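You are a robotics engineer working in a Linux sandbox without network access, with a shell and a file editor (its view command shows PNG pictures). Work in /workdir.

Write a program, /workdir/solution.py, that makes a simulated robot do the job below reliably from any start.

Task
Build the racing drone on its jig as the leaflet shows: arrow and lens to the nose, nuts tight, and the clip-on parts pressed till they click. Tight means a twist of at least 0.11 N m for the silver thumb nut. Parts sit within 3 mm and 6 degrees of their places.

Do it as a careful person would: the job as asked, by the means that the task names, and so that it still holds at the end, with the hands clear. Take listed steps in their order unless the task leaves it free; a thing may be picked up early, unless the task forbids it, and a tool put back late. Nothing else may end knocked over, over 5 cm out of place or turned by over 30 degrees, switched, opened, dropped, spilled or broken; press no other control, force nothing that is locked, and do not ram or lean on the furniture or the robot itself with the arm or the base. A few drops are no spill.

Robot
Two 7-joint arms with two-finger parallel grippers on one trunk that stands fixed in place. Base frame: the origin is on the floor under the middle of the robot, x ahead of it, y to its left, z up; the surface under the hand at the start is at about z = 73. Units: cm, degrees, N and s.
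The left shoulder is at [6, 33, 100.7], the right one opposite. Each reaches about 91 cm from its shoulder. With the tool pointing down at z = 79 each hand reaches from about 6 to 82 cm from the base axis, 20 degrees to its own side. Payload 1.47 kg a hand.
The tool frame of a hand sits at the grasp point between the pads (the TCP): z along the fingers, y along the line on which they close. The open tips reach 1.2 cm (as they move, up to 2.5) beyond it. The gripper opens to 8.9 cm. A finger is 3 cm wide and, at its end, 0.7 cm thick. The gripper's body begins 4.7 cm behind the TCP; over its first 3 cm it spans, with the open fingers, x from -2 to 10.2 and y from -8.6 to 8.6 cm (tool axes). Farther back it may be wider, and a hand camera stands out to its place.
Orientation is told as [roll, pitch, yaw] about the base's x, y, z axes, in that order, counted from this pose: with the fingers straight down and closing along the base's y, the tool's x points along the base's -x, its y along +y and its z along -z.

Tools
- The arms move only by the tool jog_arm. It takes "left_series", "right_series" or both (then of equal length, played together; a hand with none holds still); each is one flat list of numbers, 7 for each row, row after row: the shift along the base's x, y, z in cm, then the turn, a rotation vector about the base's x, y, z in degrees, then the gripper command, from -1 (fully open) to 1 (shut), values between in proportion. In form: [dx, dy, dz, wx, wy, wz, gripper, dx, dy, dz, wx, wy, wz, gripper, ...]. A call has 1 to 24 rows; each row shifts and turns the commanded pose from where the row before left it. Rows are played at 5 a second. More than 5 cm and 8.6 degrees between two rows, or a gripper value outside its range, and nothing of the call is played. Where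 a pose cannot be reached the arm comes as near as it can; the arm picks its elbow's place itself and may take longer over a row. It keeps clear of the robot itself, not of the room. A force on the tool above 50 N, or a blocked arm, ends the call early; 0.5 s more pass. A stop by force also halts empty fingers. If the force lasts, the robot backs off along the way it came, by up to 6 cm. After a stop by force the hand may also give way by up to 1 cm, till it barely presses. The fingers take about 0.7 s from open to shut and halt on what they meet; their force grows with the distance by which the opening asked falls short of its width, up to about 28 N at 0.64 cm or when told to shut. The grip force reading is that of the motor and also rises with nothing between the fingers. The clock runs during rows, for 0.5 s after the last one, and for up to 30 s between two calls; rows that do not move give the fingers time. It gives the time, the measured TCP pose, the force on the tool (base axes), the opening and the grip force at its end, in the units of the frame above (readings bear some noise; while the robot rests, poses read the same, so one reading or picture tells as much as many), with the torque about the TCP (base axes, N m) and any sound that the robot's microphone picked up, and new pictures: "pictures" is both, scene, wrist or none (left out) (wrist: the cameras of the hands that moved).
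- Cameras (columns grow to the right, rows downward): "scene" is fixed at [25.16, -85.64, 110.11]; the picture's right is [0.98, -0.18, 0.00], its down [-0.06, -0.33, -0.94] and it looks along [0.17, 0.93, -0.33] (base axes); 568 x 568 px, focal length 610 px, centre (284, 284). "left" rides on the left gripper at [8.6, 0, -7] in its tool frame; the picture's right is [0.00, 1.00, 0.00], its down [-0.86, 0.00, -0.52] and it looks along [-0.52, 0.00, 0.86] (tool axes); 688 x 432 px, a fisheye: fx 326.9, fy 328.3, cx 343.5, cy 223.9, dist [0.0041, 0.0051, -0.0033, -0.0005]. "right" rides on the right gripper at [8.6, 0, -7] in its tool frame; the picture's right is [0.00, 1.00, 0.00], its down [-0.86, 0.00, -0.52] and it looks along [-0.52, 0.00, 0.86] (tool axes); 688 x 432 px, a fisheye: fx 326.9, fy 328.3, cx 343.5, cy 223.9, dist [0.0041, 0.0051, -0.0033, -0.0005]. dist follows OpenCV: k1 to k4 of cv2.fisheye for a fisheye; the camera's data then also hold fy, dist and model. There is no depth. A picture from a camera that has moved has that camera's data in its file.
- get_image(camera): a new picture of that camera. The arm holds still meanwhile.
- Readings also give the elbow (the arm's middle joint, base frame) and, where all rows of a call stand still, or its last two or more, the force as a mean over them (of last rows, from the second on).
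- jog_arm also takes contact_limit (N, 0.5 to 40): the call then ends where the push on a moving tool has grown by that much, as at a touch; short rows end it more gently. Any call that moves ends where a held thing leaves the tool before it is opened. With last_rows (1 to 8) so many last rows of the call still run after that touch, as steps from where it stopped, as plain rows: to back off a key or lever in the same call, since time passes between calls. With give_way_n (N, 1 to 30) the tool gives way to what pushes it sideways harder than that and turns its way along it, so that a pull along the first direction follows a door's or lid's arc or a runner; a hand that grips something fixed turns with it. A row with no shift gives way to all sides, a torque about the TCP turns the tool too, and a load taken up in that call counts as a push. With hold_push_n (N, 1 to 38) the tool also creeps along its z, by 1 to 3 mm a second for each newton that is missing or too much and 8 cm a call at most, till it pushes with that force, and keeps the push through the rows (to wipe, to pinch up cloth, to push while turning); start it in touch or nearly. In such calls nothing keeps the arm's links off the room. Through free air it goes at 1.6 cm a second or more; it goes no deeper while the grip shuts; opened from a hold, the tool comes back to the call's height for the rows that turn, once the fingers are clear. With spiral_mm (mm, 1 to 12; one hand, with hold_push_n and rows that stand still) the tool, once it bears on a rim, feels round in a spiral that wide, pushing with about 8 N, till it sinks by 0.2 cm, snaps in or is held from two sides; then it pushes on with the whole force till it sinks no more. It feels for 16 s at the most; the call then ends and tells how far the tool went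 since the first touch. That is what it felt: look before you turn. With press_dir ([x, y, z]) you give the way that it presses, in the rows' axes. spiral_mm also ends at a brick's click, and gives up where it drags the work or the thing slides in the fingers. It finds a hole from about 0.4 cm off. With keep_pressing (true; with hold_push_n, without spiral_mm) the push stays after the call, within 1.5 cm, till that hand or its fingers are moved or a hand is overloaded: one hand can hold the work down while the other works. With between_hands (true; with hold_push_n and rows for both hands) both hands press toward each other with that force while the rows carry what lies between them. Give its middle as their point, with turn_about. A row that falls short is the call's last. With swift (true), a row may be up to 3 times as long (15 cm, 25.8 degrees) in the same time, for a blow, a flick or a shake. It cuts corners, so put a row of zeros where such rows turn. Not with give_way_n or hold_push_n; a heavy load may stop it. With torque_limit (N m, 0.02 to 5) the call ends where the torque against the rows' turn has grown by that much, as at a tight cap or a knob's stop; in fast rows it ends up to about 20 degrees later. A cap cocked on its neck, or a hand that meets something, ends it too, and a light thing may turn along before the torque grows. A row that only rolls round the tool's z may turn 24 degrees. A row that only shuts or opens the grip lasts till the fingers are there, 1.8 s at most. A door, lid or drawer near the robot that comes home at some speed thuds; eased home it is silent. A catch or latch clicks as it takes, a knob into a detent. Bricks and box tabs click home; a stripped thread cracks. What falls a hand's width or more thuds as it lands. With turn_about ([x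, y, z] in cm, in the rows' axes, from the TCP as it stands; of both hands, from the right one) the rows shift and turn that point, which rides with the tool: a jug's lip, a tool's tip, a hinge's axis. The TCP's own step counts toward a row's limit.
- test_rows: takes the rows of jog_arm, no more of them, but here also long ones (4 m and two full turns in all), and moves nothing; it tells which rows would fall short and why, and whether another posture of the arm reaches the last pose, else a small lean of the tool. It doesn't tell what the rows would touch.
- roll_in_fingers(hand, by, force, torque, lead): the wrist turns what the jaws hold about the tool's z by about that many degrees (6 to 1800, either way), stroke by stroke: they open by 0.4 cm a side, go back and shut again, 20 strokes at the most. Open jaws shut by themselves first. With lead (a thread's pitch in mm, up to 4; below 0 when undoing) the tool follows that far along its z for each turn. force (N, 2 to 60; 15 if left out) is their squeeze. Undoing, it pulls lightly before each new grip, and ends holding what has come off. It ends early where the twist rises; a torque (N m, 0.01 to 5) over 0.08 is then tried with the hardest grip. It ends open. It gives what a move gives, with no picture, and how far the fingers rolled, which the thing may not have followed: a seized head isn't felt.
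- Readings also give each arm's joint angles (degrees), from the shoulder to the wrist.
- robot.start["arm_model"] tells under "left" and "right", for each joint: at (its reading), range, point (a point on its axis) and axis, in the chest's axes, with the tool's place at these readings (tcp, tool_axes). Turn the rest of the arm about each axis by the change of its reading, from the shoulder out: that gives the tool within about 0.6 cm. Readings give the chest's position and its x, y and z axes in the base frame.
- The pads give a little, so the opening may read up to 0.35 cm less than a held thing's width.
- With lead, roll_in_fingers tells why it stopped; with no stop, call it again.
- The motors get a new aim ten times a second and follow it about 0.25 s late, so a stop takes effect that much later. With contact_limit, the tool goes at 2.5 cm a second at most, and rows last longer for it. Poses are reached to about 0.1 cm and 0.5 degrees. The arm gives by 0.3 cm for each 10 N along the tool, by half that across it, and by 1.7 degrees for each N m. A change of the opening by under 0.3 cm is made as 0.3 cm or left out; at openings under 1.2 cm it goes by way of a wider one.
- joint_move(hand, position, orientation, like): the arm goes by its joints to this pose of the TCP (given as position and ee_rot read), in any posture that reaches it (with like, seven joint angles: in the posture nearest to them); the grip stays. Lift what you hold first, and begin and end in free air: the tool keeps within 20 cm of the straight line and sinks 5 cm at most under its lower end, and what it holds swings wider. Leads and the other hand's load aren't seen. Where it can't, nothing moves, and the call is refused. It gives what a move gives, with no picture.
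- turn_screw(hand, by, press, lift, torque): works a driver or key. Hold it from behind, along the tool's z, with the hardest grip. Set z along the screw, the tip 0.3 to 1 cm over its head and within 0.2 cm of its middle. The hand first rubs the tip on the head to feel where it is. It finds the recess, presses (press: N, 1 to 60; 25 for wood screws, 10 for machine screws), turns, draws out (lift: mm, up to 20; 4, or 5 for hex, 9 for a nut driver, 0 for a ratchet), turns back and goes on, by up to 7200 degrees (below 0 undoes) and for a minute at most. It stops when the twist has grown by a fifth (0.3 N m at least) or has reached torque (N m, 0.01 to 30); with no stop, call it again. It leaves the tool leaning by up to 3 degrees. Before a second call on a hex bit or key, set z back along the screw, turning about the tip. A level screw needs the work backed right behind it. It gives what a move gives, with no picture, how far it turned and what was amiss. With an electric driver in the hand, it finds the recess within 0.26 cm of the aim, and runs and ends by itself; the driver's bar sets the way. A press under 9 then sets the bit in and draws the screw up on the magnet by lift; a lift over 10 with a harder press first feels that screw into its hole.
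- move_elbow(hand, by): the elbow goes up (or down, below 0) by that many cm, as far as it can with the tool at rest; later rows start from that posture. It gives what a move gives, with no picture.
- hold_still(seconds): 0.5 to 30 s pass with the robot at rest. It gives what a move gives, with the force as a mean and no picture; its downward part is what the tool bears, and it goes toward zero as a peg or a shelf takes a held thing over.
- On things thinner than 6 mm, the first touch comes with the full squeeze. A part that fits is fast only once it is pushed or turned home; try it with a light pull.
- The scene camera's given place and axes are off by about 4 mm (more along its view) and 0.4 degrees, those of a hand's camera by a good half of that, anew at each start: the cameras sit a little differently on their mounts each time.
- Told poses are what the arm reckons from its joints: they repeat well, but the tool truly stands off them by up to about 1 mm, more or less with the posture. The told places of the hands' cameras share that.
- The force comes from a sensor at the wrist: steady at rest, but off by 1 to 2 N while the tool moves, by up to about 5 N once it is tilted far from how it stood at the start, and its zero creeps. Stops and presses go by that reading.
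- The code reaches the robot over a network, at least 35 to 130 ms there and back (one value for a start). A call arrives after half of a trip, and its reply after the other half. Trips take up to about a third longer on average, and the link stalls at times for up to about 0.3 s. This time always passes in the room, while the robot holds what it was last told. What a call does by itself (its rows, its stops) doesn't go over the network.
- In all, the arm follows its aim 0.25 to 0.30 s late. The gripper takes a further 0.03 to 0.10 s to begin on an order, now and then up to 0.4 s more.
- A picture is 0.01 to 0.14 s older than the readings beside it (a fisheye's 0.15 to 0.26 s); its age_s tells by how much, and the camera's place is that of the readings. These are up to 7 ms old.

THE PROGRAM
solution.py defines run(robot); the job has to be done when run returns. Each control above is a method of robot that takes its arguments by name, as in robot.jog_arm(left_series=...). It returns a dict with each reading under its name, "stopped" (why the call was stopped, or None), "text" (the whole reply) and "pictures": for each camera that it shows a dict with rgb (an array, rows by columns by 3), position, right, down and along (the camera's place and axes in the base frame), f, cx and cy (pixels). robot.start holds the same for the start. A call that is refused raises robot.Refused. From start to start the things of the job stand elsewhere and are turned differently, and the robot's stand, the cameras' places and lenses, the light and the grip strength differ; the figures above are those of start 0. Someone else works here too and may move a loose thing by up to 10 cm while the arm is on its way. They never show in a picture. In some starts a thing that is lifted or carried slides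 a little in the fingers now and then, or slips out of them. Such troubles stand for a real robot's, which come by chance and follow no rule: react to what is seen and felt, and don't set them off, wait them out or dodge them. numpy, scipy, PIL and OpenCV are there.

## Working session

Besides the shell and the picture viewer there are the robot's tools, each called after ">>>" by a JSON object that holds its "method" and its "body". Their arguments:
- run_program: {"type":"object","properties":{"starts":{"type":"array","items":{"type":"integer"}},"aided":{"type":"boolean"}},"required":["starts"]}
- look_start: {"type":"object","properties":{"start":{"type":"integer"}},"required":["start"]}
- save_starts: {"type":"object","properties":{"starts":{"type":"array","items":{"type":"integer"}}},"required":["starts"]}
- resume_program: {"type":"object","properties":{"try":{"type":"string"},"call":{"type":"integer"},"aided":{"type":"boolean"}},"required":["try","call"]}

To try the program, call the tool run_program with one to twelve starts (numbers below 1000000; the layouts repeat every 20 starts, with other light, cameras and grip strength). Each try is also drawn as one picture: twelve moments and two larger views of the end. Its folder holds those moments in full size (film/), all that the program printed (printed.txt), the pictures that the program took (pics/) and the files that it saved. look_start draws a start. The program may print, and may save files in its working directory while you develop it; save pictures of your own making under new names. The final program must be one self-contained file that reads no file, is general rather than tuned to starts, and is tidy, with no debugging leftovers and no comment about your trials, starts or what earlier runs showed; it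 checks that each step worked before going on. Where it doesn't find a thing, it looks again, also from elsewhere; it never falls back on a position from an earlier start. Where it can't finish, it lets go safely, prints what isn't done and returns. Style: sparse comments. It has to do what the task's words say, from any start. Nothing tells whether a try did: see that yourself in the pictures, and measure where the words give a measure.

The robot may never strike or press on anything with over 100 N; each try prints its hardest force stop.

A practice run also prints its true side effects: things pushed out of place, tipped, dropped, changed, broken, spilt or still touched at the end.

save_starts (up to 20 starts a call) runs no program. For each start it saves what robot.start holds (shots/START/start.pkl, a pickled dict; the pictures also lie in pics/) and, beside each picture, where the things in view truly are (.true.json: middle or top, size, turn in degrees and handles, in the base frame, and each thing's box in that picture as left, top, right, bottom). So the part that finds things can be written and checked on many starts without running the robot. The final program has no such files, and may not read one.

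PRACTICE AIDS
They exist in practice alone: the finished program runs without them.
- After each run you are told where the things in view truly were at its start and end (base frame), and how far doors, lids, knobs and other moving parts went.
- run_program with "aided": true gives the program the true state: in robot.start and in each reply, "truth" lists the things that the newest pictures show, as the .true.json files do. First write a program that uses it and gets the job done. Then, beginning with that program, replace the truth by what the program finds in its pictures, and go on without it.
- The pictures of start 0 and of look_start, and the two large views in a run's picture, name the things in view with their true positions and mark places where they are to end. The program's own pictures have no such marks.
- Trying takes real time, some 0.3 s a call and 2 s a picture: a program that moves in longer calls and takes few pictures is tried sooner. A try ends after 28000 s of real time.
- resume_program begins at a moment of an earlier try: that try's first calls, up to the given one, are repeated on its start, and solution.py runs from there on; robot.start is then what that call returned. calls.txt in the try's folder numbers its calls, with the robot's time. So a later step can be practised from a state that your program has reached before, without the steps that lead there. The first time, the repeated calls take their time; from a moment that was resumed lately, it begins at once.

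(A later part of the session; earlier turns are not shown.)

```bash
cd /workdir; ls; ls dev; wc src/*.py; cat src/f_task.py
```

```text
__pycache__
dev
pics
runs
shots
solution.py
src
start0
view
an.py
ba0.py
build.py
c0.npy
c1.py
c2.py
c3.py
c4.py
c5.py
cm.py
d_ant.pkl
d_arm.pkl
d_batt.pkl
d_deck.pkl
d_flight.pkl
d_gold.pkl
d_nut.pkl
d_pod.pkl
d_prop.pkl
dimfit.py
drops.py
dv.py
feas.py
fit1.pkl
fit1.py
fit2.py
geo.py
h_base.py
h_cal.py
h_e1.py
h_e2.py
h_e3.py
h_t.py
h_t0.py
h_t1.py
h_t3.py
h_t4.py
h_t5.py
h_t6.py
ld.py
lib0.py
m1.py
m2.py
o1.py
o1.txt
o2.txt
o3.txt
parts.py
r1.py
r2.py
s1.py
s2.py
s3.py
s4.py
s5.py
s6.py
sheet.py
sol_023.py
sol_032.py
src_017
src_018
src_020
src_023
src_032
st.py
sum.py
t1.py
u.py
v1.py
v20.py
v21.py
v22.py
v23.py
v24.py
v25.py
v26.py
v27.py
v28.py
v29.py
v30.py
v31.py
v32.py
v33.py
v34.py
v35.py
v36.py
  416  2186 16929 src/a_core.py
  264  1818 14207 src/b_parts.py
  240  1328 11761 src/c_sight.py
  212  1119  9879 src/d_motion.py
  163  1306  8996 src/e_plan.py
  639  3963 34042 src/f_task.py
 1934 11720 95814 total


# ---------------------------------------------------------------- the job

LOOSE = [0.5, 0.5, 0.5, 1, 1, 3]
HIGH, CLEAR = 14.0, 9.5
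NUT_TORQUE, NUT_PITCH = 0.16, 0.8
SEARCH = [(0, 0), (1, 0), (-1, 0), (0.5, 0.9), (-0.5, -0.9), (-0.5, 0.9), (0.5, -0.9), (2, 0), (-2, 0)]


class Bench:
    def __init__(self, robot):
        self.readings = dict(robot.start)
        self.hands = [Hand(robot, self.readings, side) for side in ('left', 'right')]
        self.active = None
        self.level = 73.0
        self.table = self.jig = None
        self.loose, self.built, self.fixed, self.tried, self.upset = [], [], [], [], set()
        self.steps = leaflet_steps()

    # ------------------------------------------------------------ getting about

    def park(self, hand):
        return pose([22, 60 * np.sign(hand.shoulder[1]), self.level + 36], tool(180))

    def use(self, hand):
        if self.active not in (None, hand):
            self.swing(self.active, self.park(self.active))
        self.active = hand

    def height(self, T, bulk):
        return carry(T, bulk)[:, 2].min() - self.level

    def raised(self, T, bulk, height=CLEAR):
        """The pose, or the nearest above it at which all of the bulk is this high over the table."""
        return shifted(T, Z * max(0.0, height - self.height(T, bulk)))

    def leaflet_room(self, T, bulk):
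        return 9.0 if self.table is None else self.table.leaflet.clearance(carry(T, bulk)).min()

    def route(self, hand, start, goal, bulk, height=CLEAR):
        """Up, across and down to the goal, round or over the leaflet."""
        up, over = self.raised(start, bulk, height), self.raised(goal, bulk, height)
        back = [shifted(T, -heading(hand.bearing(T)) * max(hand.distance(T) - 40, 0)) for T in (up, over)]
        high = [self.raised(T, bulk, height + 24) for T in (up, over)]
        for via in ([], back[:1], back[1:], back, high):
            stops = [up] + via + [over]
            across = [self.raised(T, bulk, height) for a, b in zip(stops, stops[1:]) for T in hand.path(a, b)]
            if all(self.leaflet_room(T, bulk) > 2.0 for T in across[:-1]):
                break
        poses = hand.path(start, up) + [up] if up[2, 3] > start[2, 3] + 0.3 else []
        return poses + across + ([over] + hand.path(over, goal) if over[2, 3] > goal[2, 3] + 0.01 else [])

    def travel(self, hand, goal, height=CLEAR):
        if not hand.follow(self.route(hand, hand.aim, goal, hand.bulk(), height), rest=2):
            raise Trouble('the arm was stopped on its way')

    def swing(self, hand, goal):
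        """Takes the empty hand to a pose high over the table, by its joints where that way is clear."""
        self.use(hand)
        bulk = hand.bulk()
        if self.height(hand.T, bulk) < HIGH - 0.7:
            hand.go(self.raised(hand.aim, bulk, HIGH))
        first, last = hand.read('joint angles'), hand.posture(goal)
        way = [] if last is None else [hand.forward(q)[0] for q in np.linspace(first, last, 14)]
        if way and all(self.leaflet_room(T, bulk) > 3 and self.height(T, bulk) > 11 for T in way):
            if hand.jump(goal):
                return
        self.travel(hand, goal, HIGH)

    def look_down(self, hand, spot, height, asides=(0,)):
        """A picture with the spot well in view, clear of the fingers; the camera may stand aside of it."""
        turns = (180, 15), (180, 31), (135, 15), (225, 15), (90, 15), (270, 15)
        for (yaw, pitch), aside in product(turns, asides):
            R = tool(yaw, pitch)
            T = pose(np.r_[spot[:2], self.level + height] - R @ (CAMERA + aside * Y), R)
            if hand.posture(T) is not None and hand.distance(T) > 17 and self.leaflet_room(T, hand.bulk()) > 1:
                self.swing(hand, T)
                return hand.look()
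        return None

    def look_aslant(self, spot):
        return self.look_down(self.nearest(spot), spot, 22, (9, -9))

    def nearest(self, spot):
        return min(self.hands, key=lambda hand: norm((hand.shoulder - spot)[:2]))

    # ------------------------------------------------------------ looking

    def screens(self, view, things=(), load=None):
        out = [(fingers(view.gap), view.tcp, 0.12)] + [(t.kind.shape, t.T, 0.08) for t in things]
        return out + ([(load.kind.shape, view.tcp @ load.T, 0.12)] if load else [])

    def match(self, shape, view, guess, sigma, spans, screens=()):
        """Fits the shape after a search that reaches as far as spans along and about the guess's axes."""
        start, spans = guess, np.array(spans, float)
        for scale, width in ((1.0, 2.5), (0.25, 1.2)):
            outline = Outline(view, shape, start, screens, 250)
            if len(outline.points):
                start = nudged(start, search([outline], np.c_[spans, spans / ([7] * 3 + [4] * 3)] * scale, width))
        return Fit(shape, [view], guess, sigma, lambda _: screens, start)

    def find_jig(self):
        for x, y in ((52, 8), (40, 8), (64, 8), (52, 30), (52, -15)):
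            view = self.look_down(self.nearest(np.array([x, y, 0])), (x, y), 42)
            found = sightings([view], self.level, [JIG]) if view else []
            if found and found[0].score > 0.4:
                self.jig = Thing(JIG, self.match(JIG.shape, view, found[0].T, [1, 1, 0.02, 0.01, 0.01, 5],
                                                 flat(0.8, 6), self.screens(view)).T)
                return
        raise Trouble('the jig is not to be seen')

    def feel_table(self, hand):
        """The table's height beside the jig, as this arm reckons it."""
        space = self.table.space(self.others(None))
        places = np.dstack([self.table.xy, np.full(space.shape, self.level)])[::4, ::4][space[::4, ::4] > 3]
        hand.order, bulk = 1.5, hand.bulk(1.5)
        tried = []
        for place in sorted(places, key=lambda p: norm(p - self.jig.place) + 0.3 * hand.distance(pose(p))):
            T = self.raised(pose(place, tool(hand.bearing(pose(place)) + 180)), bulk, 0)
            if any(norm(place - p) < 6 for p in tried) or self.room(hand, T, 1.5, self.others(None)) < 1:
                continue
            self.swing(hand, self.raised(T, bulk, HIGH))
            hand.go(shifted(T, Z * 4.5))
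            touched = hand.lower(6, [4, 4.5, 5, 5.5], 3)
            level = self.level + self.height(hand.T, hand.bulk())
            hand.go(self.raised(T, bulk, HIGH))
            tried.append(place)
            if (touched and level < self.level + 0.3) or len(tried) > 2:
                return level
        return self.level

    def calibrate(self, hand):
        """Finds how the camera sits on the hand, from the jig seen from several sides and from its own fingers."""
        jig = pose([*self.jig.place[:2], self.feel_table(hand)], yaw_of(self.jig.T))
        hand.open(WIDEST)
        views = []
        for twist, pitch in ((-135, 0), (-70, 20), (0, 0), (0, 40), (70, 20), (135, 0)):
            R = tool(hand.bearing(jig) + 180 + twist, pitch)
            T = pose(carry(jig, [0, 0, 2]) - R @ (CAMERA + 23 * rot(Y * 10) @ SIGHT), R)
            T = self.raised(T, hand.bulk(), HIGH)
            if hand.reaches(T) and self.leaflet_room(T, hand.bulk()) > 2:
                self.swing(hand, T)
                views.append(hand.look())
        hand.jig, told = jig, hand.mount
        for reach in (0.8, 0.2):
            fits = [(v, self.match(JIG.shape, v, hand.jig, LOOSE, flat(reach, 2), self.screens(v)), None, [0.04, 0.06])
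                    for v in views]
            fits += [(v, self.match(fingers(v.gap), v, v.tcp, [0.1] * 3 + [0.3] * 3, flat(0.15, 0)), v.tcp, [0.07, 0.2])
                     for v in views if reach < 0.5]
            terms = [(v.tcp @ told, inv(v.cam) @ fit.T, known,
                      np.linalg.inv(np.linalg.cholesky(fit.cov + np.diag(np.repeat(noise, 3) ** 2))))
                     for v, fit, known, noise in fits if fit.support > 0.45]

            def misses(x):
                return np.hstack([weight @ offset(nudged(cam, x[:6]) @ seen, nudged(jig, x[6:]) if at is None else at)
                                  for cam, seen, at, weight in terms] + [x / ([0.3] * 6 + [1, 1, 0.02, 0.03, 0.03, 2])])

            x = least_squares(misses, np.zeros(12), loss='soft_l1', diff_step=1e-4).x
            hand.mount, hand.jig = nudged(told, x[:6]), nudged(jig, x[6:] * [1, 1, 1, 0, 0, 1])
            self.note('cal', hand.side, len(terms), x[:6], hand.jig[:3, 3], jig[2, 3].round(2), np.sqrt(np.mean(misses(x) ** 2)).round(2))

    def survey(self):
        """Looks over the whole table, and from other places too if that doesn't show all the parts still to go in."""
        wanted = Counter(step.kind.name for step in self.steps if step.part is None)
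        kinds = [kind for name in wanted for kind in rests(name)]
        views, found = [], []
        rounds = ([(11, -36), (-13, -36), (-13, -12), (11, -12), (11, 12), (-13, 12), (-13, 36), (11, 36)],
                  [(0, 46), (18, 24), (-2, 24), (-20, 24), (-20, 0), (19, 0), (18, -24), (-2, -24), (-20, -24), (0, -46)])
        for spots, height in zip(rounds, (42, 34)):
            spots = carry(self.jig.T, np.c_[spots, np.zeros(len(spots))])
            new = [self.look_down(self.nearest(spot), spot, height) for spot in spots]
            new = [view for view in new if view]
            views += new
            if self.table is None:
                self.table = Table(views, self.level, self.jig.T)
            self.table.update(views)
            found = sorted(found + sightings(new, self.level, kinds), key=lambda t: -t.score)
            self.loose = self.table.sort_out(found, wanted, [self.jig] + self.built)
            for thing in self.loose:
                self.note('refine', thing, self.refine(thing.view, thing, 0.8))
            for name in self.upset & set(wanted):
                self.find_fallen(name, wanted[name], views)
            if sum(thing.score > 0.5 for thing in self.loose) == sum(wanted.values()):
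                break
        self.note('survey', len(self.loose), 'of', sum(wanted.values()), len(views))

    def find_fallen(self, name, count, views):
        """Looks closely at what may be such a part, however it lies, until all of them are found."""
        doubtful = [t for t in self.loose if t.kind.name == name and t.score < 0.7]
        self.loose = [t for t in self.loose if t not in doubtful]
        missing = count - sum(t.kind.name == name for t in self.loose)
        kinds = [kind for kind in rests(name, True) if kind not in AS_LAID_OUT]
        found = doubtful + sightings(views, self.level, kinds) if missing else []
        for thing in self.table.sort_out(found, {name: 5}, self.others(None)):
            view = missing and self.look_aslant(thing.middle)
            if view and self.spot(view, thing) and self.table.sort_out([thing], {name: 1}, self.others(None)):
                self.loose.append(Thing(thing.kind, thing.T))
                missing -= 1

    def start(self):
        for hand in self.hands:
            hand.open(WIDEST)
            if not hand.jump(self.park(hand)):
                self.travel(hand, self.park(hand))
        self.find_jig()
        self.survey()
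        for hand in self.hands[::-1]:
            self.calibrate(hand)
        self.jig.T = nudged(self.hands[0].jig, offset(self.hands[0].jig, self.hands[1].jig) / 2)
        self.level = self.table.level = self.jig.T[2, 3]
        for thing in self.loose:
            thing.T = shifted(thing.T, Z * (self.level - thing.place[2]))
            self.refine(thing.view, thing, 0.5)
            thing.view = None

    # ------------------------------------------------------------ choosing a grip

    def effort(self, hand, T):
        return max(abs(hand.distance(T) - 46) - 12, 0) / 6 + max(abs(hand.twist(T)) - 100, 0) / 25

    def room(self, hand, T, gap, things):
        """The fingers' clearance at this pose; below 0 if the hand can't get there."""
        bulk = hand.bulk(gap)
        if not (hand.reaches(T) and hand.reaches(self.raised(T, bulk))) or self.leaflet_room(T, bulk) < 1.0:
            return -1.0
        if self.height(T, BODY.corners) < 1.0:
            return -1.0
        tips, body = hand_clearance(T, gap, things)
        return tips if body > 0.5 else -1.0

    def others(self, thing):
        return [t for t in self.loose + self.fixed + self.built + [self.jig] if t is not thing]

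    def pick_cost(self, hand, thing, grip):
        """How awkward it is to take the thing with this grip; None if that can't be done."""
        tries = sum(h is hand and g is grip and norm(place - thing.place) < 2 for h, g, place in self.tried)
        room = self.room(hand, thing.lying @ grip.T, grip.width + 1.0, self.others(thing))
        return None if room < 0.1 or tries > 1 else 4 * max(0.8 - room, 0) + tries

    def overhang(self, thing, T):
        """What it costs that the thing, at this pose, reaches out over parts that are still to be picked up."""
        points = carry(T, thing.kind.shape.cloud)[:, None, :2]
        gaps = [np.linalg.norm(points - t.cloud[:, :2], axis=-1).min() for t in self.loose
                if t is not thing and norm(t.place - T[:3, 3]) < t.kind.radius + thing.kind.radius + 4]
        return 3 * max(0, 3 - min(gaps, default=3))

    def has_room(self, hand, grip, step, T):
        """Whether the hand can be at this pose to put the step's part in."""
        key = hand, grip, T.tobytes()
        if key not in step.roomy:
            step.roomy[key] = self.room(hand, T, grip.width + 0.4, self.built + [self.jig]) > -0.3
        return step.roomy[key]

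    def holds(self, thing, direct):
        """The hands and grips that can take the thing, the easiest first."""
        holds = [(self.effort(hand, thing.lying @ grip.T) + grip.cost, hand, grip)
                 for hand in self.hands for grip in GRIPS[thing.kind] if grip.direct or not direct]
        holds = [(cost, self.pick_cost(hand, thing, grip), hand, grip) for cost, hand, grip in holds]
< truncated lines 364-445 >
...          thing.T = pose(best.place, was + wrap(yaw_of(best.lying) - was, best.kind.period)) @ best.kind.lies
            thing.kind = best.kind
        return support > 0.4

    def refine(self, view, thing, reach):
        """Fits a lying thing's edges to the view; returns the share of them that match."""
        kind = thing.kind
        fit = self.match(kind.lying_shape, view, thing.lying, [reach, reach, 0.03, 0.1, 0.1, 6],
                         flat(reach, 0 if kind.period == 1 else 8), self.screens(view))
        if fit.support > 0.3:
            thing.T = pose(fit.T[:3, 3], yaw_of(fit.T)) @ kind.lies
        if kind.name not in self.upset:
            return fit.support
        return fit.likeness + (0.25 * lettering(view, thing.T) if kind.name == BATTERY.name else 0)

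    def note(self, *args):
        pass

    def pick(self, hand, thing, grip, target):
        """Takes the thing, for the hand to go on to the target; returns False if a close look calls for another plan."""
        planned = Thing(thing.kind, thing.T)
        try:
            self.swing(hand, self.raised(thing.lying @ grip.T, hand.bulk(WIDEST), HIGH))
        except Trouble:
            self.tried += [(hand, grip, thing.place)] * 2
            raise
        if hand.gap < WIDEST - 0.3:
            hand.open(WIDEST)
        if not self.spot(hand.look(), thing):
            raise Trouble(f'the {thing.kind.name} is no longer where it was')
        change = offset(planned.lying, thing.lying)
        if thing.kind is not planned.kind or norm(change[:3]) > 1.0 or abs(change[5]) > 15:
            return False
        self.tried.append((hand, grip, thing.place))
        T = thing.lying @ grip.T
        hand.order = gap = min(grip.width + 1.0, WIDEST)
        bulk = hand.bulk(gap)
        loaded = np.vstack([bulk, carry(inv(T), thing.cloud)])
        if not hand.can_follow(hand.path(hand.aim, T) + self.route(hand, T, target, loaded)):
            self.tried.append(self.tried[-1])
            return False
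        if not hand.settle(self.raised(T, bulk, max(4.2, thing.cloud[:, 2].max() - self.level + 0.8)), within=0.1):
            raise Trouble('the hand met something')
        floor, rise = shifted(T, -Z * self.height(T, bulk)), 0.0
        if min(hand_clearance(floor, gap, self.others(None))) > 0.05:
            depth = hand.aim[2, 3] - floor[2, 3]
            hand.lower(depth + 0.45, [depth], 3)
            rise = hand.T[2, 3] - floor[2, 3]
            self.note('touch', hand, rise, offset(floor, hand.T))
            if rise > 0.3:
                raise Trouble('the fingers met something')
        elif hand.lower(hand.aim[2, 3] - T[2, 3], [], 3):
            raise Trouble('the fingers met something')
        hand.go(shifted(T, Z * rise))
        load = Thing(thing.kind, inv(shifted(hand.T, -Z * rise)) @ thing.T)
        hand.shut()
        self.note('grip', hand, load.T, inv(grip.T) @ thing.kind.lies)
        slack = 2 if thing.kind.better else 1
        if abs(hand.gap - grip.width) > 0.25 * slack or self.see_load(hand.look(), load, swing=0) > 0.5 * slack:
            raise Trouble(f'the grip on the {thing.kind.name} is amiss')
        self.loose.remove(thing)
        self.table.vacate(thing)
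        if thing.kind is CLAMP_ON_BLOCK:
            self.fixed = [Thing(BLOCK, thing.lying)]
        hand.load, hand.width, load.home = load, grip.width, (thing, T)
        return True

    def see_load(self, view, load, margin=0.22, swing=12):
        """Finds how the part sits in the fingers now, having swung by up to this angle; returns by about how many cm
        that has changed. A large change has to match the picture better than a small one by the margin."""
        middle = pose((0, 0, tip_reach(view.gap) - 0.5))
        shape = Shape().add(load.kind.shape, inv(middle) @ load.T)
        guess, screens = view.tcp @ middle, self.screens(view)
        near = self.match(shape, view, guess, [0.12, 0.1, 0.04, 0.5, 0.6, 1.5], flat(0.3, 1.5), screens)
        wide = self.match(shape, view, guess, [0.6, 0.1, 0.6, 0.7, 0.6 + 0.6 * swing, 1.5],
                          [1.0, 0, 1.0, 0, swing, 0], screens)
        self.note('load', near, offset(guess, near.T), wide, offset(guess, wide.T))
        fit = wide if wide.support > near.support + margin else near
        if fit.support < 0.25:
            return 9.0
        load.T = inv(view.tcp) @ fit.T @ inv(middle) @ load.T
        change = offset(guess, fit.T)
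        return norm(change[[0, 2]]) + abs(change[4]) / 25

    def put_down(self, hand, thing, T):
        """Sets the load down with the hand at this pose, where it is to lie as this thing."""
        T = self.raised(T, hand.bulk(), 0)
        self.travel(hand, shifted(T, Z * 4))
        hand.lower(4 + min(1, self.height(T, BODY.corners) - 0.6), [4], 4)
        if hand.T[2, 3] > T[2, 3] + 0.9:
            self.table.bare &= ~self.table.footprint([thing])
            raise Trouble(f"the {thing.kind.name} won't go down on the table")
        self.let_go(hand)
        self.loose.append(thing)

    def let_go(self, hand):
        hand.open(max(hand.gap, hand.width) + 0.6 if hand.order == 0 else hand.gap)
        hand.go(self.raised(hand.aim, hand.bulk(), CLEAR + 1), rest=2)
        hand.open(WIDEST)

    def move(self, thing, kind, step):
        """Lays the thing down elsewhere as this kind; tells whether there was a way to."""
        for _, hand, grip, _ in self.holds(thing, kind is thing.kind.better)[:4]:
            place = self.clearing(hand, thing, grip, kind, step)
            if place:
                self.note('fetch', thing.kind.name, hand.side, grip.pitch, thing.place, place[0].place, kind is thing.kind.better)
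                if self.pick(hand, thing, grip, place[1]):
                    self.upset.add(kind.name)
                    self.put_down(hand, *place)
                return True
        return False

    def prepare(self, thing, step):
        """Rights a thing that can't go straight in, or moves it to a better place; tells whether there was a way to."""
        kinds = [thing.kind.better, thing.kind] if thing.kind.better else [step.kind]
        return any(self.move(thing, kind, step) for kind in kinds)

    # ------------------------------------------------------------ putting a part in

    def see_base(self, hand, view, step):
        """The pose of the jig or part that takes this step's part: as this view shows it, and as it should be."""
        jig = self.match(JIG.shape, view, hand.jig, [0.12, 0.12, 0.08, 0.12, 0.12, 0.2], flat(0.2, 0),
                         self.screens(view, self.built, hand.load))
        self.note('jig', jig, offset(hand.jig, jig.T))
        if step.host is None:
            return jig.T, jig.T
        host = step.host.part
        parts, play = ([host] + [t for t in self.built if t.kind is NUT], 0) if host.kind is DECK else ([host], 5)
        shape = Shape()
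        for part in parts:
            shape.add(part.kind.shape, inv(host.T) @ part.T)
        guess = jig.T @ inv(self.jig.T) @ host.T
        fit = self.match(shape, view, guess, [0.06, 0.06, 0.03, 0.3, 0.3, 0.5 + play / 2], flat(0.15, play),
                         self.screens(view, [t for t in self.built if t not in parts], hand.load))
        self.note('host', fit, offset(guess, fit.T))
        return fit.T, guess

    def insert(self, hand, step, goal):
        """Lowers the held part over its post or into its socket and presses it home; returns its place as seen."""
        entry, name, held = step.entries[0], step.kind.name, hand.load.T
        seat = (hand.jig @ inv(self.jig.T) @ step.host.part.T if step.host else hand.jig) @ goal

        def over(height):
            return seat @ pose((0, 0, height)) @ inv(hand.load.T)

        def left():
            return carry(inv(seat) @ hand.T, hand.load.T[:3, 3])[2]

        hover = entry + max(2.0, norm(split_turn(over(0))[1]) / 6)
        self.travel(hand, over(hover))
        upright = norm(split_turn(over(0))[1]) < 20
        for attempt, (ahead, aside) in enumerate(SEARCH):
            view = hand.look()
            slide = self.see_load(view, hand.load, 0.1 if attempt and step.kind is not NUT else 0.22)
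            room = self.room(hand, over(0), hand.width + 0.4, self.built + [self.jig])
            if slide > (0.18 if step.regrips < 2 else 5) or (room < -0.5 and norm(offset(held, hand.load.T)[3:]) > 4):
                step.regrips += 1
                raise Trouble(f'the {name} has slid in the fingers')
            base, straight = self.see_base(hand, view, step)
            seat = base @ goal
            across = hand.T[:3, 1] * [1, 1, 0]
            hand.settle(shifted(over(entry + 0.5), 0.13 * (ahead * np.cross(across, Z) + aside * across)),
                        hand.load.T[:3, 3])
            self.note('aligned', offset(seat, hand.T @ hand.load.T))
            clicks, start = hand.clicks, left()
            hand.lower(start + 0.45, [start - z for z in step.entries + [step.stop]], 5)
            self.note('lowered', offset(seat, hand.T @ hand.load.T), hand.force)
            on_rim = upright and (step.clips or attempt > 1)
            if step.stop + (0.07 if step.clips else 0.2) < left() < entry + (0.2 if on_rim else -0.08):
                hand.feel_in()
                self.note('felt', offset(seat, hand.T @ hand.load.T), hand.force)
                if left() > step.stop + 0.15:
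                    hand.lower(left() + 0.45, [left() - step.stop], 8)
            if step.clips and left() < max(step.stop + 0.15, (step.stop + entry) / 2):
                for force in (15, 24, 33):
                    if hand.clicks == clicks:
                        hand.press(force)
                        self.note('pressed', force, hand.clicks - clicks, offset(seat, hand.T @ hand.load.T), hand.force)
                hand.press(2)
            if step.clips and hand.clicks > clicks:
                if step.kind in PROPELLERS.values():
                    self.straighten(hand, straight)
                return pose(carry(hand.T, hand.load.T[:3, 3]) - Z * left(), seat[:3, :3])
            if not step.clips and left() < step.stop + 0.2:
                return seat
            hand.go(shifted(hand.aim, Z * (entry + 0.6 - left())))
            hand.go(over(hover), rest=2)
        raise Trouble(f"the {name} won't go on")

    def straighten(self, hand, arm):
        """Eases a motor arm, which has play on its post, into this pose by the propeller that has just clicked on."""
        aside = carry(inv(arm) @ hand.T, hand.load.T[:3, 3])[1]
        if 0.1 < abs(aside) < 0.8:
            hand.aim = hand.T
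            hand.go(shifted(hand.aim, -aside * arm[:3, 1]), rest=2, contact_limit=5)
        self.note('straightened', round(aside, 2), carry(inv(arm) @ hand.T, hand.load.T[:3, 3]), hand.force)

    def screw(self, hand):
        """Runs the nut down its thread, until it twice won't turn under more than the twist that is asked for."""
        hand.load, rolled, stops = None, 0.0, 0
        while stops < 2 and rolled < 4000:
            reply = hand.call('roll_in_fingers', hand=hand.side, by=60 if stops else 1800, force=15,
                              torque=NUT_TORQUE, lead=NUT_PITCH)
            hand.aim, hand.order = hand.T, hand.gap
            rolled += max(reply.get('fingers rolled', 0), 30)
            stops = stops + 1 if 'twist' in (reply['stopped'] or '') else 0
        self.note('rolled', rolled)
        return stops == 2

    def is_in_place(self, hand, kind, seat):
        for turn in (0, 60, -60):
            if turn:
                T = self.raised(pose(seat[:3, 3], rot(Z * turn) @ tool(hand.bearing(seat) + 180)), hand.bulk(), HIGH)
                self.travel(hand, T)
            view = hand.look()
            fit = self.match(kind.shape, view, seat, [0.3, 0.3, 0.2, 1, 1, 3], flat(0.5, 4), self.screens(view, self.built))
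            miss = offset(seat, fit.T)
            self.note('check', fit, miss)
            if fit.support > 0.3 and norm(miss[:3]) < 0.4 and abs(miss[5]) < 6:
                return True
        return False

    def install(self, step):
        """Puts one of the step's parts in, or else moves one to a place from which that can be done."""
        name = step.kind.name
        things = sorted((t for t in self.loose if t.kind.name == name), key=lambda t: norm(t.place - self.jig.place))
        for thing in things:
            choice = not thing.kind.better and self.choose(thing, step)
            if choice:
                break
        else:
            if not any(self.prepare(thing, step) for thing in things):
                raise Trouble(f'no {name} is within reach')
            return
        _, hand, grip, goal = choice
        self.note('step', name, hand.side, grip.pitch)
        target = (step.host.part.T if step.host else self.jig.T) @ goal
        if not self.pick(hand, thing, grip, target @ inv(thing.kind.lies) @ grip.T):
            return
        seat = self.insert(hand, step, goal)
        fast = step.kind is not NUT or self.screw(hand)
        self.let_go(hand)
        if not (self.is_in_place(hand, step.kind, seat) and fast):
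            raise Trouble(f"the {name} doesn't sit as it should")
        step.part = Thing(step.kind, target)
        self.built.append(step.part)

    def set_aside(self, hand):
        """Puts a held part back where it was taken; tells whether it lies there as before."""
        try:
            if hand.load:
                self.put_down(hand, *hand.load.home)
                return True
        except Trouble as trouble:
            print(trouble)
        if hand.load:
            hand.lower(self.height(hand.T, hand.bulk()) + 1, [], 4)
        self.let_go(hand)
        return False

    def complete(self, step):
        self.tried, troubles = [], Counter()
        for _ in range(16):
            try:
                self.install(step)
            except Trouble as trouble:
                print(trouble)
                self.note('TROUBLE', trouble)
                troubles[str(trouble)] += 1
                self.upset.add(step.kind.name)
                known = self.set_aside(self.active)
                if troubles[str(trouble)] > 4:
                    break
                if not known:
                    self.survey()
            if step.part:
                return
        raise Trouble(f'the {step.kind.name} could not be put in')

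    def finish(self):
        if self.active:
            self.set_aside(self.active)
            self.swing(self.active, self.park(self.active))


def run(robot):
    bench = Bench(robot)
    try:
        bench.start()
        for step in bench.steps:
            bench.complete(step)
    except Trouble as trouble:
        print(trouble)
    try:
        bench.finish()
    except Trouble as trouble:
        print(trouble)
    missing = [step.kind.name for step in bench.steps if step.part is None]
    print('Not done: ' + ', '.join(missing) if missing else 'The drone is built.')
```

```bash
cd /workdir; cp -r src dev/src_035; sed -n 205,300p src/f_task.py; cat src/d_motion.py
```

```text
                self.travel(hand, self.park(hand))
        self.find_jig()
        self.survey()
        for hand in self.hands[::-1]:
            self.calibrate(hand)
        self.jig.T = nudged(self.hands[0].jig, offset(self.hands[0].jig, self.hands[1].jig) / 2)
        self.level = self.table.level = self.jig.T[2, 3]
        for thing in self.loose:
            thing.T = shifted(thing.T, Z * (self.level - thing.place[2]))
            self.refine(thing.view, thing, 0.5)
            thing.view = None

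    # ------------------------------------------------------------ choosing a grip

    def effort(self, hand, T):
        return max(abs(hand.distance(T) - 46) - 12, 0) / 6 + max(abs(hand.twist(T)) - 100, 0) / 25

    def room(self, hand, T, gap, things):
        """The fingers' clearance at this pose; below 0 if the hand can't get there."""
        bulk = hand.bulk(gap)
        if not (hand.reaches(T) and hand.reaches(self.raised(T, bulk))) or self.leaflet_room(T, bulk) < 1.0:
            return -1.0
        if self.height(T, BODY.corners) < 1.0:
            return -1.0
        tips, body = hand_clearance(T, gap, things)
        return tips if body > 0.5 else -1.0

    def others(self, thing):
        return [t for t in self.loose + self.fixed + self.built + [self.jig] if t is not thing]

    def pick_cost(self, hand, thing, grip):
        """How awkward it is to take the thing with this grip; None if that can't be done."""
        tries = sum(h is hand and g is grip and norm(place - thing.place) < 2 for h, g, place in self.tried)
        room = self.room(hand, thing.lying @ grip.T, grip.width + 1.0, self.others(thing))
        return None if room < 0.1 or tries > 1 else 4 * max(0.8 - room, 0) + tries

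    def overhang(self, thing, T):
        """What it costs that the thing, at this pose, reaches out over parts that are still to be picked up."""
        points = carry(T, thing.kind.shape.cloud)[:, None, :2]
        gaps = [np.linalg.norm(points - t.cloud[:, :2], axis=-1).min() for t in self.loose
                if t is not thing and norm(t.place - T[:3, 3]) < t.kind.radius + thing.kind.radius + 4]
        return 3 * max(0, 3 - min(gaps, default=3))

    def has_room(self, hand, grip, step, T):
        """Whether the hand can be at this pose to put the step's part in."""
        key = hand, grip, T.tobytes()
        if key not in step.roomy:
            step.roomy[key] = self.room(hand, T, grip.width + 0.4, self.built + [self.jig]) > -0.3
        return step.roomy[key]

    def holds(self, thing, direct):
        """The hands and grips that can take the thing, the easiest first."""
        holds = [(self.effort(hand, thing.lying @ grip.T) + grip.cost, hand, grip)
                 for hand in self.hands for grip in GRIPS[thing.kind] if grip.direct or not direct]
        holds = [(cost, self.pick_cost(hand, thing, grip), hand, grip) for cost, hand, grip in holds]
        holds = [(cost + extra, hand, grip, None) for cost, extra, hand, grip in holds if extra is not None]
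        return sorted(holds, key=lambda hold: hold[0])

    def choose(self, thing, step):
        """The easiest (cost, hand, grip, goal) that takes the thing straight to its place or rights it, or None."""
        if thing.kind.better:
            return next(iter(self.holds(thing, True)), None)
        base = step.host.part.T if step.host else self.jig.T
        options, overhangs = [], [self.overhang(thing, base @ goal) for goal in step.goals]
        for hand, grip in product(self.hands, (g for g in GRIPS[thing.kind] if g.direct)):
            pick = thing.lying @ grip.T
            effort, twist = self.effort(hand, pick) + abs(grip.pitch) / 3, hand.twist(pick)
            for goal, overhang in zip(step.goals, overhangs):
                put = base @ goal @ inv(thing.kind.lies) @ grip.T
                cost = effort + self.effort(hand, put) + overhang + abs(twist - hand.twist(put)) / 300
                options.append((cost, hand, grip, goal, put))
        best, extra = None, {}
        for cost, hand, grip, goal, put in sorted(options, key=lambda o: o[0]):
            if best and cost >= best[0]:
                break
            if (hand, grip) not in extra:
                extra[hand, grip] = self.pick_cost(hand, thing, grip)
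            if extra[hand, grip] is None or (best and cost + extra[hand, grip] >= best[0]):
                continue
            if self.has_room(hand, grip, step, put):
                best = cost + extra[hand, grip], hand, grip, goal
        return best

    def clearing(self, hand, thing, grip, kind, step):
        """Where on the bare table the hand can lay the thing down as this kind, if possible so that it can go in
        from there: the thing as it will lie, and the hand's pose."""
        others, righting = self.others(thing), kind is thing.kind.better
        space = self.table.space(others)
        places = np.dstack([self.table.xy, np.full(space.shape, self.level)])[::8, ::8][space[::8, ::8] > 2.5]
        middle = kind.lying_shape.cloud.mean(0) * [1, 1, 0]
        held = grip.release if righting else inv(thing.kind.lies) @ grip.T
        bulk = np.vstack([fingers(grip.width).corners, carry(inv(grip.T), thing.kind.lying_shape.corners)])
        costs = [abs(hand.distance(pose(p)) - 46) + 0.6 * norm(p - self.jig.place) for p in places]
        tried = []
        for place in places[np.argsort(costs)]:
            if len(tried) > 25 or any(norm(place - p) < 5 for p in tried):


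# ---------------------------------------------------------------- the robot

class Trouble(Exception):
    """A step didn't go as planned; the caller looks again and tries anew."""


def split_turn(T):
    """The tool's yaw, and the rotation vector by which it leans."""
    axis = np.cross(-Z, T[:3, 2])
    lean = unit(axis) * np.degrees(np.arctan2(norm(axis), -T[2, 2]))
    return yaw_of(rot(-lean) @ T[:3, :3] @ DOWN), lean


class Arm:
    """An arm's kinematics."""

    def __init__(self, start, side):
        model = start['arm_model'][side]
        chest = frame_of(start['chest position'], start['chest axes'])
        self.at, self.limits = np.array(model['at'], float), np.array(model['range'], float)
        self.points, self.axes = carry(chest, model['point']), unit(np.array(model['axis']) @ chest[:3, :3].T)
        self.tcp = chest @ frame_of(model['tcp'], model['tool_axes'])
        self.shoulder = self.points[0]
        self.bases = np.array([carry(chest, start['arm_model'][s]['point'][0])[:2] for s in ('left', 'right')])

    def forward(self, joints):
        R, t = np.eye(3), np.zeros(3)
        points, axes = np.zeros((2, 7, 3))
        for i, turn in enumerate(rot(self.axes * (joints - self.at)[:, None])):
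            points[i], axes[i] = R @ self.points[i] + t, R @ self.axes[i]
            R, t = R @ turn, t + R @ (self.points[i] - turn @ self.points[i])
        return pose(t, R) @ self.tcp, points, axes

    def bearing(self, T):
        return float(np.degrees(np.arctan2(*(T[:3, 3] - self.shoulder)[1::-1])))

    def distance(self, T):
        return norm((T[:3, 3] - self.shoulder)[:2])

    def twist(self, T):
        """How far the camera's side of the hand is turned away from straight outward."""
        return wrap(split_turn(T)[0] - 180 - self.bearing(T))

    def posture(self, T):
        """The joint angles, with the elbow straight above, that reach the pose; None if there are none."""
        joints = np.array([self.bearing(T) * np.sign(self.axes[0, 2]), 20, 0, 100, 0, 60,
                           -self.twist(T) * np.sign(self.axes[6] @ self.tcp[:3, 2])])
        free = [0, 1, 3, 4, 5, 6]
        for _ in range(30):
            now, points, axes = self.forward(joints)
            miss = np.r_[T[:3, 3] - now[:3, 3], 20 * np.radians(rotvec(T[:3, :3] @ now[:3, :3].T))]
            if np.abs(miss).max() < 0.03:
                inside = (joints > self.limits[:, 0] + 6) & (joints < self.limits[:, 1] - 6)
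                return joints if inside.all() else None
            J = np.vstack([np.cross(axes, now[:3, 3] - points).T, 20 * axes.T])[:, free]
            step = np.degrees(J.T @ np.linalg.solve(J @ J.T + 0.5 * np.eye(6), miss))
            joints[free] += step * min(1, 25 / np.abs(step).max())
        return None

    def reaches(self, T):
        wrist = carry(T, [[0, 0, 0], [0, 0, -27]])[:, None, :2]
        return (np.linalg.norm(wrist - self.bases, axis=-1).min() > 16 and abs(self.twist(T)) < 163
                and self.distance(T) < 88 and self.posture(shifted(T, heading(self.bearing(T)) * 1.5)) is not None)

    def path(self, start, goal):
        """Poses from start to goal, one for each row; the wrist turns the way that its range allows."""
        (yaw, lean), (end_yaw, end_lean) = split_turn(start), split_turn(goal)
        turn = wrap(end_yaw - yaw)
        if abs(turn) > 20:
            turn = self.twist(goal) - self.twist(start) + wrap(self.bearing(goal) - self.bearing(start))
        shift = goal[:3, 3] - start[:3, 3]
        count = int(max(norm(shift) / 3.5, (abs(turn) + norm(end_lean - lean)) / 7.5)) + 1
        nearest = min(25, self.distance(start), self.distance(goal))
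        poses = []
        for s in np.arange(1, count + 1) / count:
            T = pose(start[:3, 3] + s * shift, rot(lean + s * (end_lean - lean)) @ tool(yaw + s * turn))
            poses.append(shifted(T, heading(self.bearing(T)) * max(nearest - self.distance(T), 0)))
        return poses


class Hand(Arm):
    """An arm with its gripper and camera. aim is the commanded pose; load is the held part, in the tool's frame."""

    def __init__(self, robot, readings, side):
        super().__init__(robot.start, side)
        self.robot, self.readings, self.side = robot, readings, side
        self.aim, self.order = self.T, self.gap
        self.load, self.width, self.clicks = None, 0.0, 0
        picture = robot.start['pictures'][side]
        self.mount = inv(self.T) @ frame_of(picture['position'], [picture[k] for k in ('right', 'down', 'along')])

    def read(self, name):
        return np.array(self.readings[f'{self.side}_{name}'], float)

    @property
    def T(self):
        turn = Rotation.from_euler('xyz', self.read('ee_rot'), degrees=True).as_matrix()
        return pose(self.read('position'), turn @ DOWN)

    @property
    def gap(self):
        return float(self.read('finger_gap'))

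    def bulk(self, gap=None):
        """Points that bound the hand and its load, in the tool's frame."""
        parts = [fingers(self.gap if gap is None else gap).corners, BODY.cloud]
        return np.vstack(parts + ([carry(self.load.T, self.load.kind.shape.corners)] if self.load else []))

    def call(self, name, **arguments):
        try:
            reply = getattr(self.robot, name)(**arguments)
        except self.robot.Refused as refusal:
            raise Trouble(f'{name} was refused: {refusal}') from refusal
        self.readings.update(reply)
        self.clicks += any(sound in str(reply.get('heard')) for sound in ('snap', 'click'))
        return reply

    def series(self, poses):
        way = [self.aim] + poses
        grip = np.clip(1 - 2 * self.order / WIDEST, -1, 1)
        rows = [np.r_[b[:3, 3] - a[:3, 3], rotvec(b[:3, :3] @ a[:3, :3].T), grip] for a, b in zip(way, way[1:])]
        return {self.side + '_series': np.ravel(rows).tolist()}

    def can_follow(self, poses):
        try:
            return 'fall short' not in self.robot.test_rows(**self.series(poses[::-1][::len(poses) // 24 + 1][::-1]))['text']
        except self.robot.Refused:
            return True

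    def play(self, poses, **options):
        """Plays one row for each pose; tells whether they ran to their end."""
        rows = []
        for a, b in zip([self.aim] + poses, poses):
            step = offset(a, b)
            count = int(max(norm(step[:3]) / 4.8, norm(step[3:]) / 8.4)) + 1
            rows += [nudged(a, step * k / count) for k in range(1, count)] + [b]
        for first in range(0, len(rows), 24):
            part = rows[first:first + 24]
            stopped = self.call('jog_arm', **self.series(part), **options)['stopped']
            self.aim = part[-1]
            if stopped or 'hold_push_n' in options:
                self.aim = shifted(self.aim, Z * (self.T[2, 3] - self.aim[2, 3]))
            miss = offset(self.aim, self.T)
            short = norm(miss[:3]) > 0.5 or norm(miss[3:]) > 3
            if short:
                self.aim = self.T
            if self.load and (self.gap < 0.7 * self.width or 'left the tool' in (stopped or '')):
                name, self.load = self.load.kind.name, None
                raise Trouble(f'the {name} slipped out of the fingers')
            if stopped or short:
                return False
        return True

    def follow(self, poses, rest=1, **options):
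        return self.play(poses + poses[-1:] * rest, **options)

    def go(self, goal, **options):
        return self.follow(self.path(self.aim, goal), **options)

    def settle(self, goal, point=np.zeros(3), within=0.07):
        """Goes to the goal, and corrects by halves until this point of the tool's frame is close."""
        for _ in range(4):
            if not self.go(goal, rest=2, contact_limit=8):
                return False
            miss = carry(goal, point) - carry(self.T, point)
            if norm(miss * [1, 1, 0.4]) < within and norm(offset(self.T, goal)[3:]) < 0.7:
                return True
            self.aim = nudged(self.aim, offset(self.aim, self.T) * (0.8 if norm(miss) > 0.2 else 0.5))
        return self.go(goal)

    def lower(self, depth, marks, limit):
        """Goes straight down until it touches, slowly near the marked depths; tells whether it touched."""
        poses, done = [], 0.0
        while done < depth:
            done = min(done + (0.13 if any(-0.6 < done - mark < 0.3 for mark in marks) else 0.45), depth)
            poses.append(shifted(self.aim, -Z * done))
        return not self.play(poses, contact_limit=limit)

    def press(self, force):
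        """Presses down; aiming a little inward offsets the way the arm gives, so that the push is straight."""
        way = unit(-Z - 0.25 * heading(self.bearing(self.aim)))
        self.play([self.aim] * 12, hold_push_n=force, press_dir=way.tolist())

    def feel_in(self):
        self.play([self.aim] * 12, hold_push_n=10, press_dir=[0, 0, -1], spiral_mm=3)
        self.aim = self.T

    def jump(self, goal):
        """Goes by the joints, which also brings the elbow back to its best place."""
        joints = self.posture(goal)
        angles = Rotation.from_matrix(goal[:3, :3] @ DOWN).as_euler('xyz', degrees=True)
        try:
            reply = self.call('joint_move', hand=self.side, position=goal[:3, 3].tolist(), orientation=angles.tolist(),
                              **({} if joints is None else {'like': joints.tolist()}))
        except Trouble:
            return False
        self.aim = self.T if reply['stopped'] else goal
        return not reply['stopped']

    def open(self, gap):
        self.order, self.load = min(gap, WIDEST), None
        self.play([self.aim] * 2)

    def shut(self):
        self.order = 0.0
        self.play([self.aim] * 2)

    def look(self):
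        picture = self.robot.get_image(camera=self.side)['pictures'][self.side]
        return View(picture, self)
```

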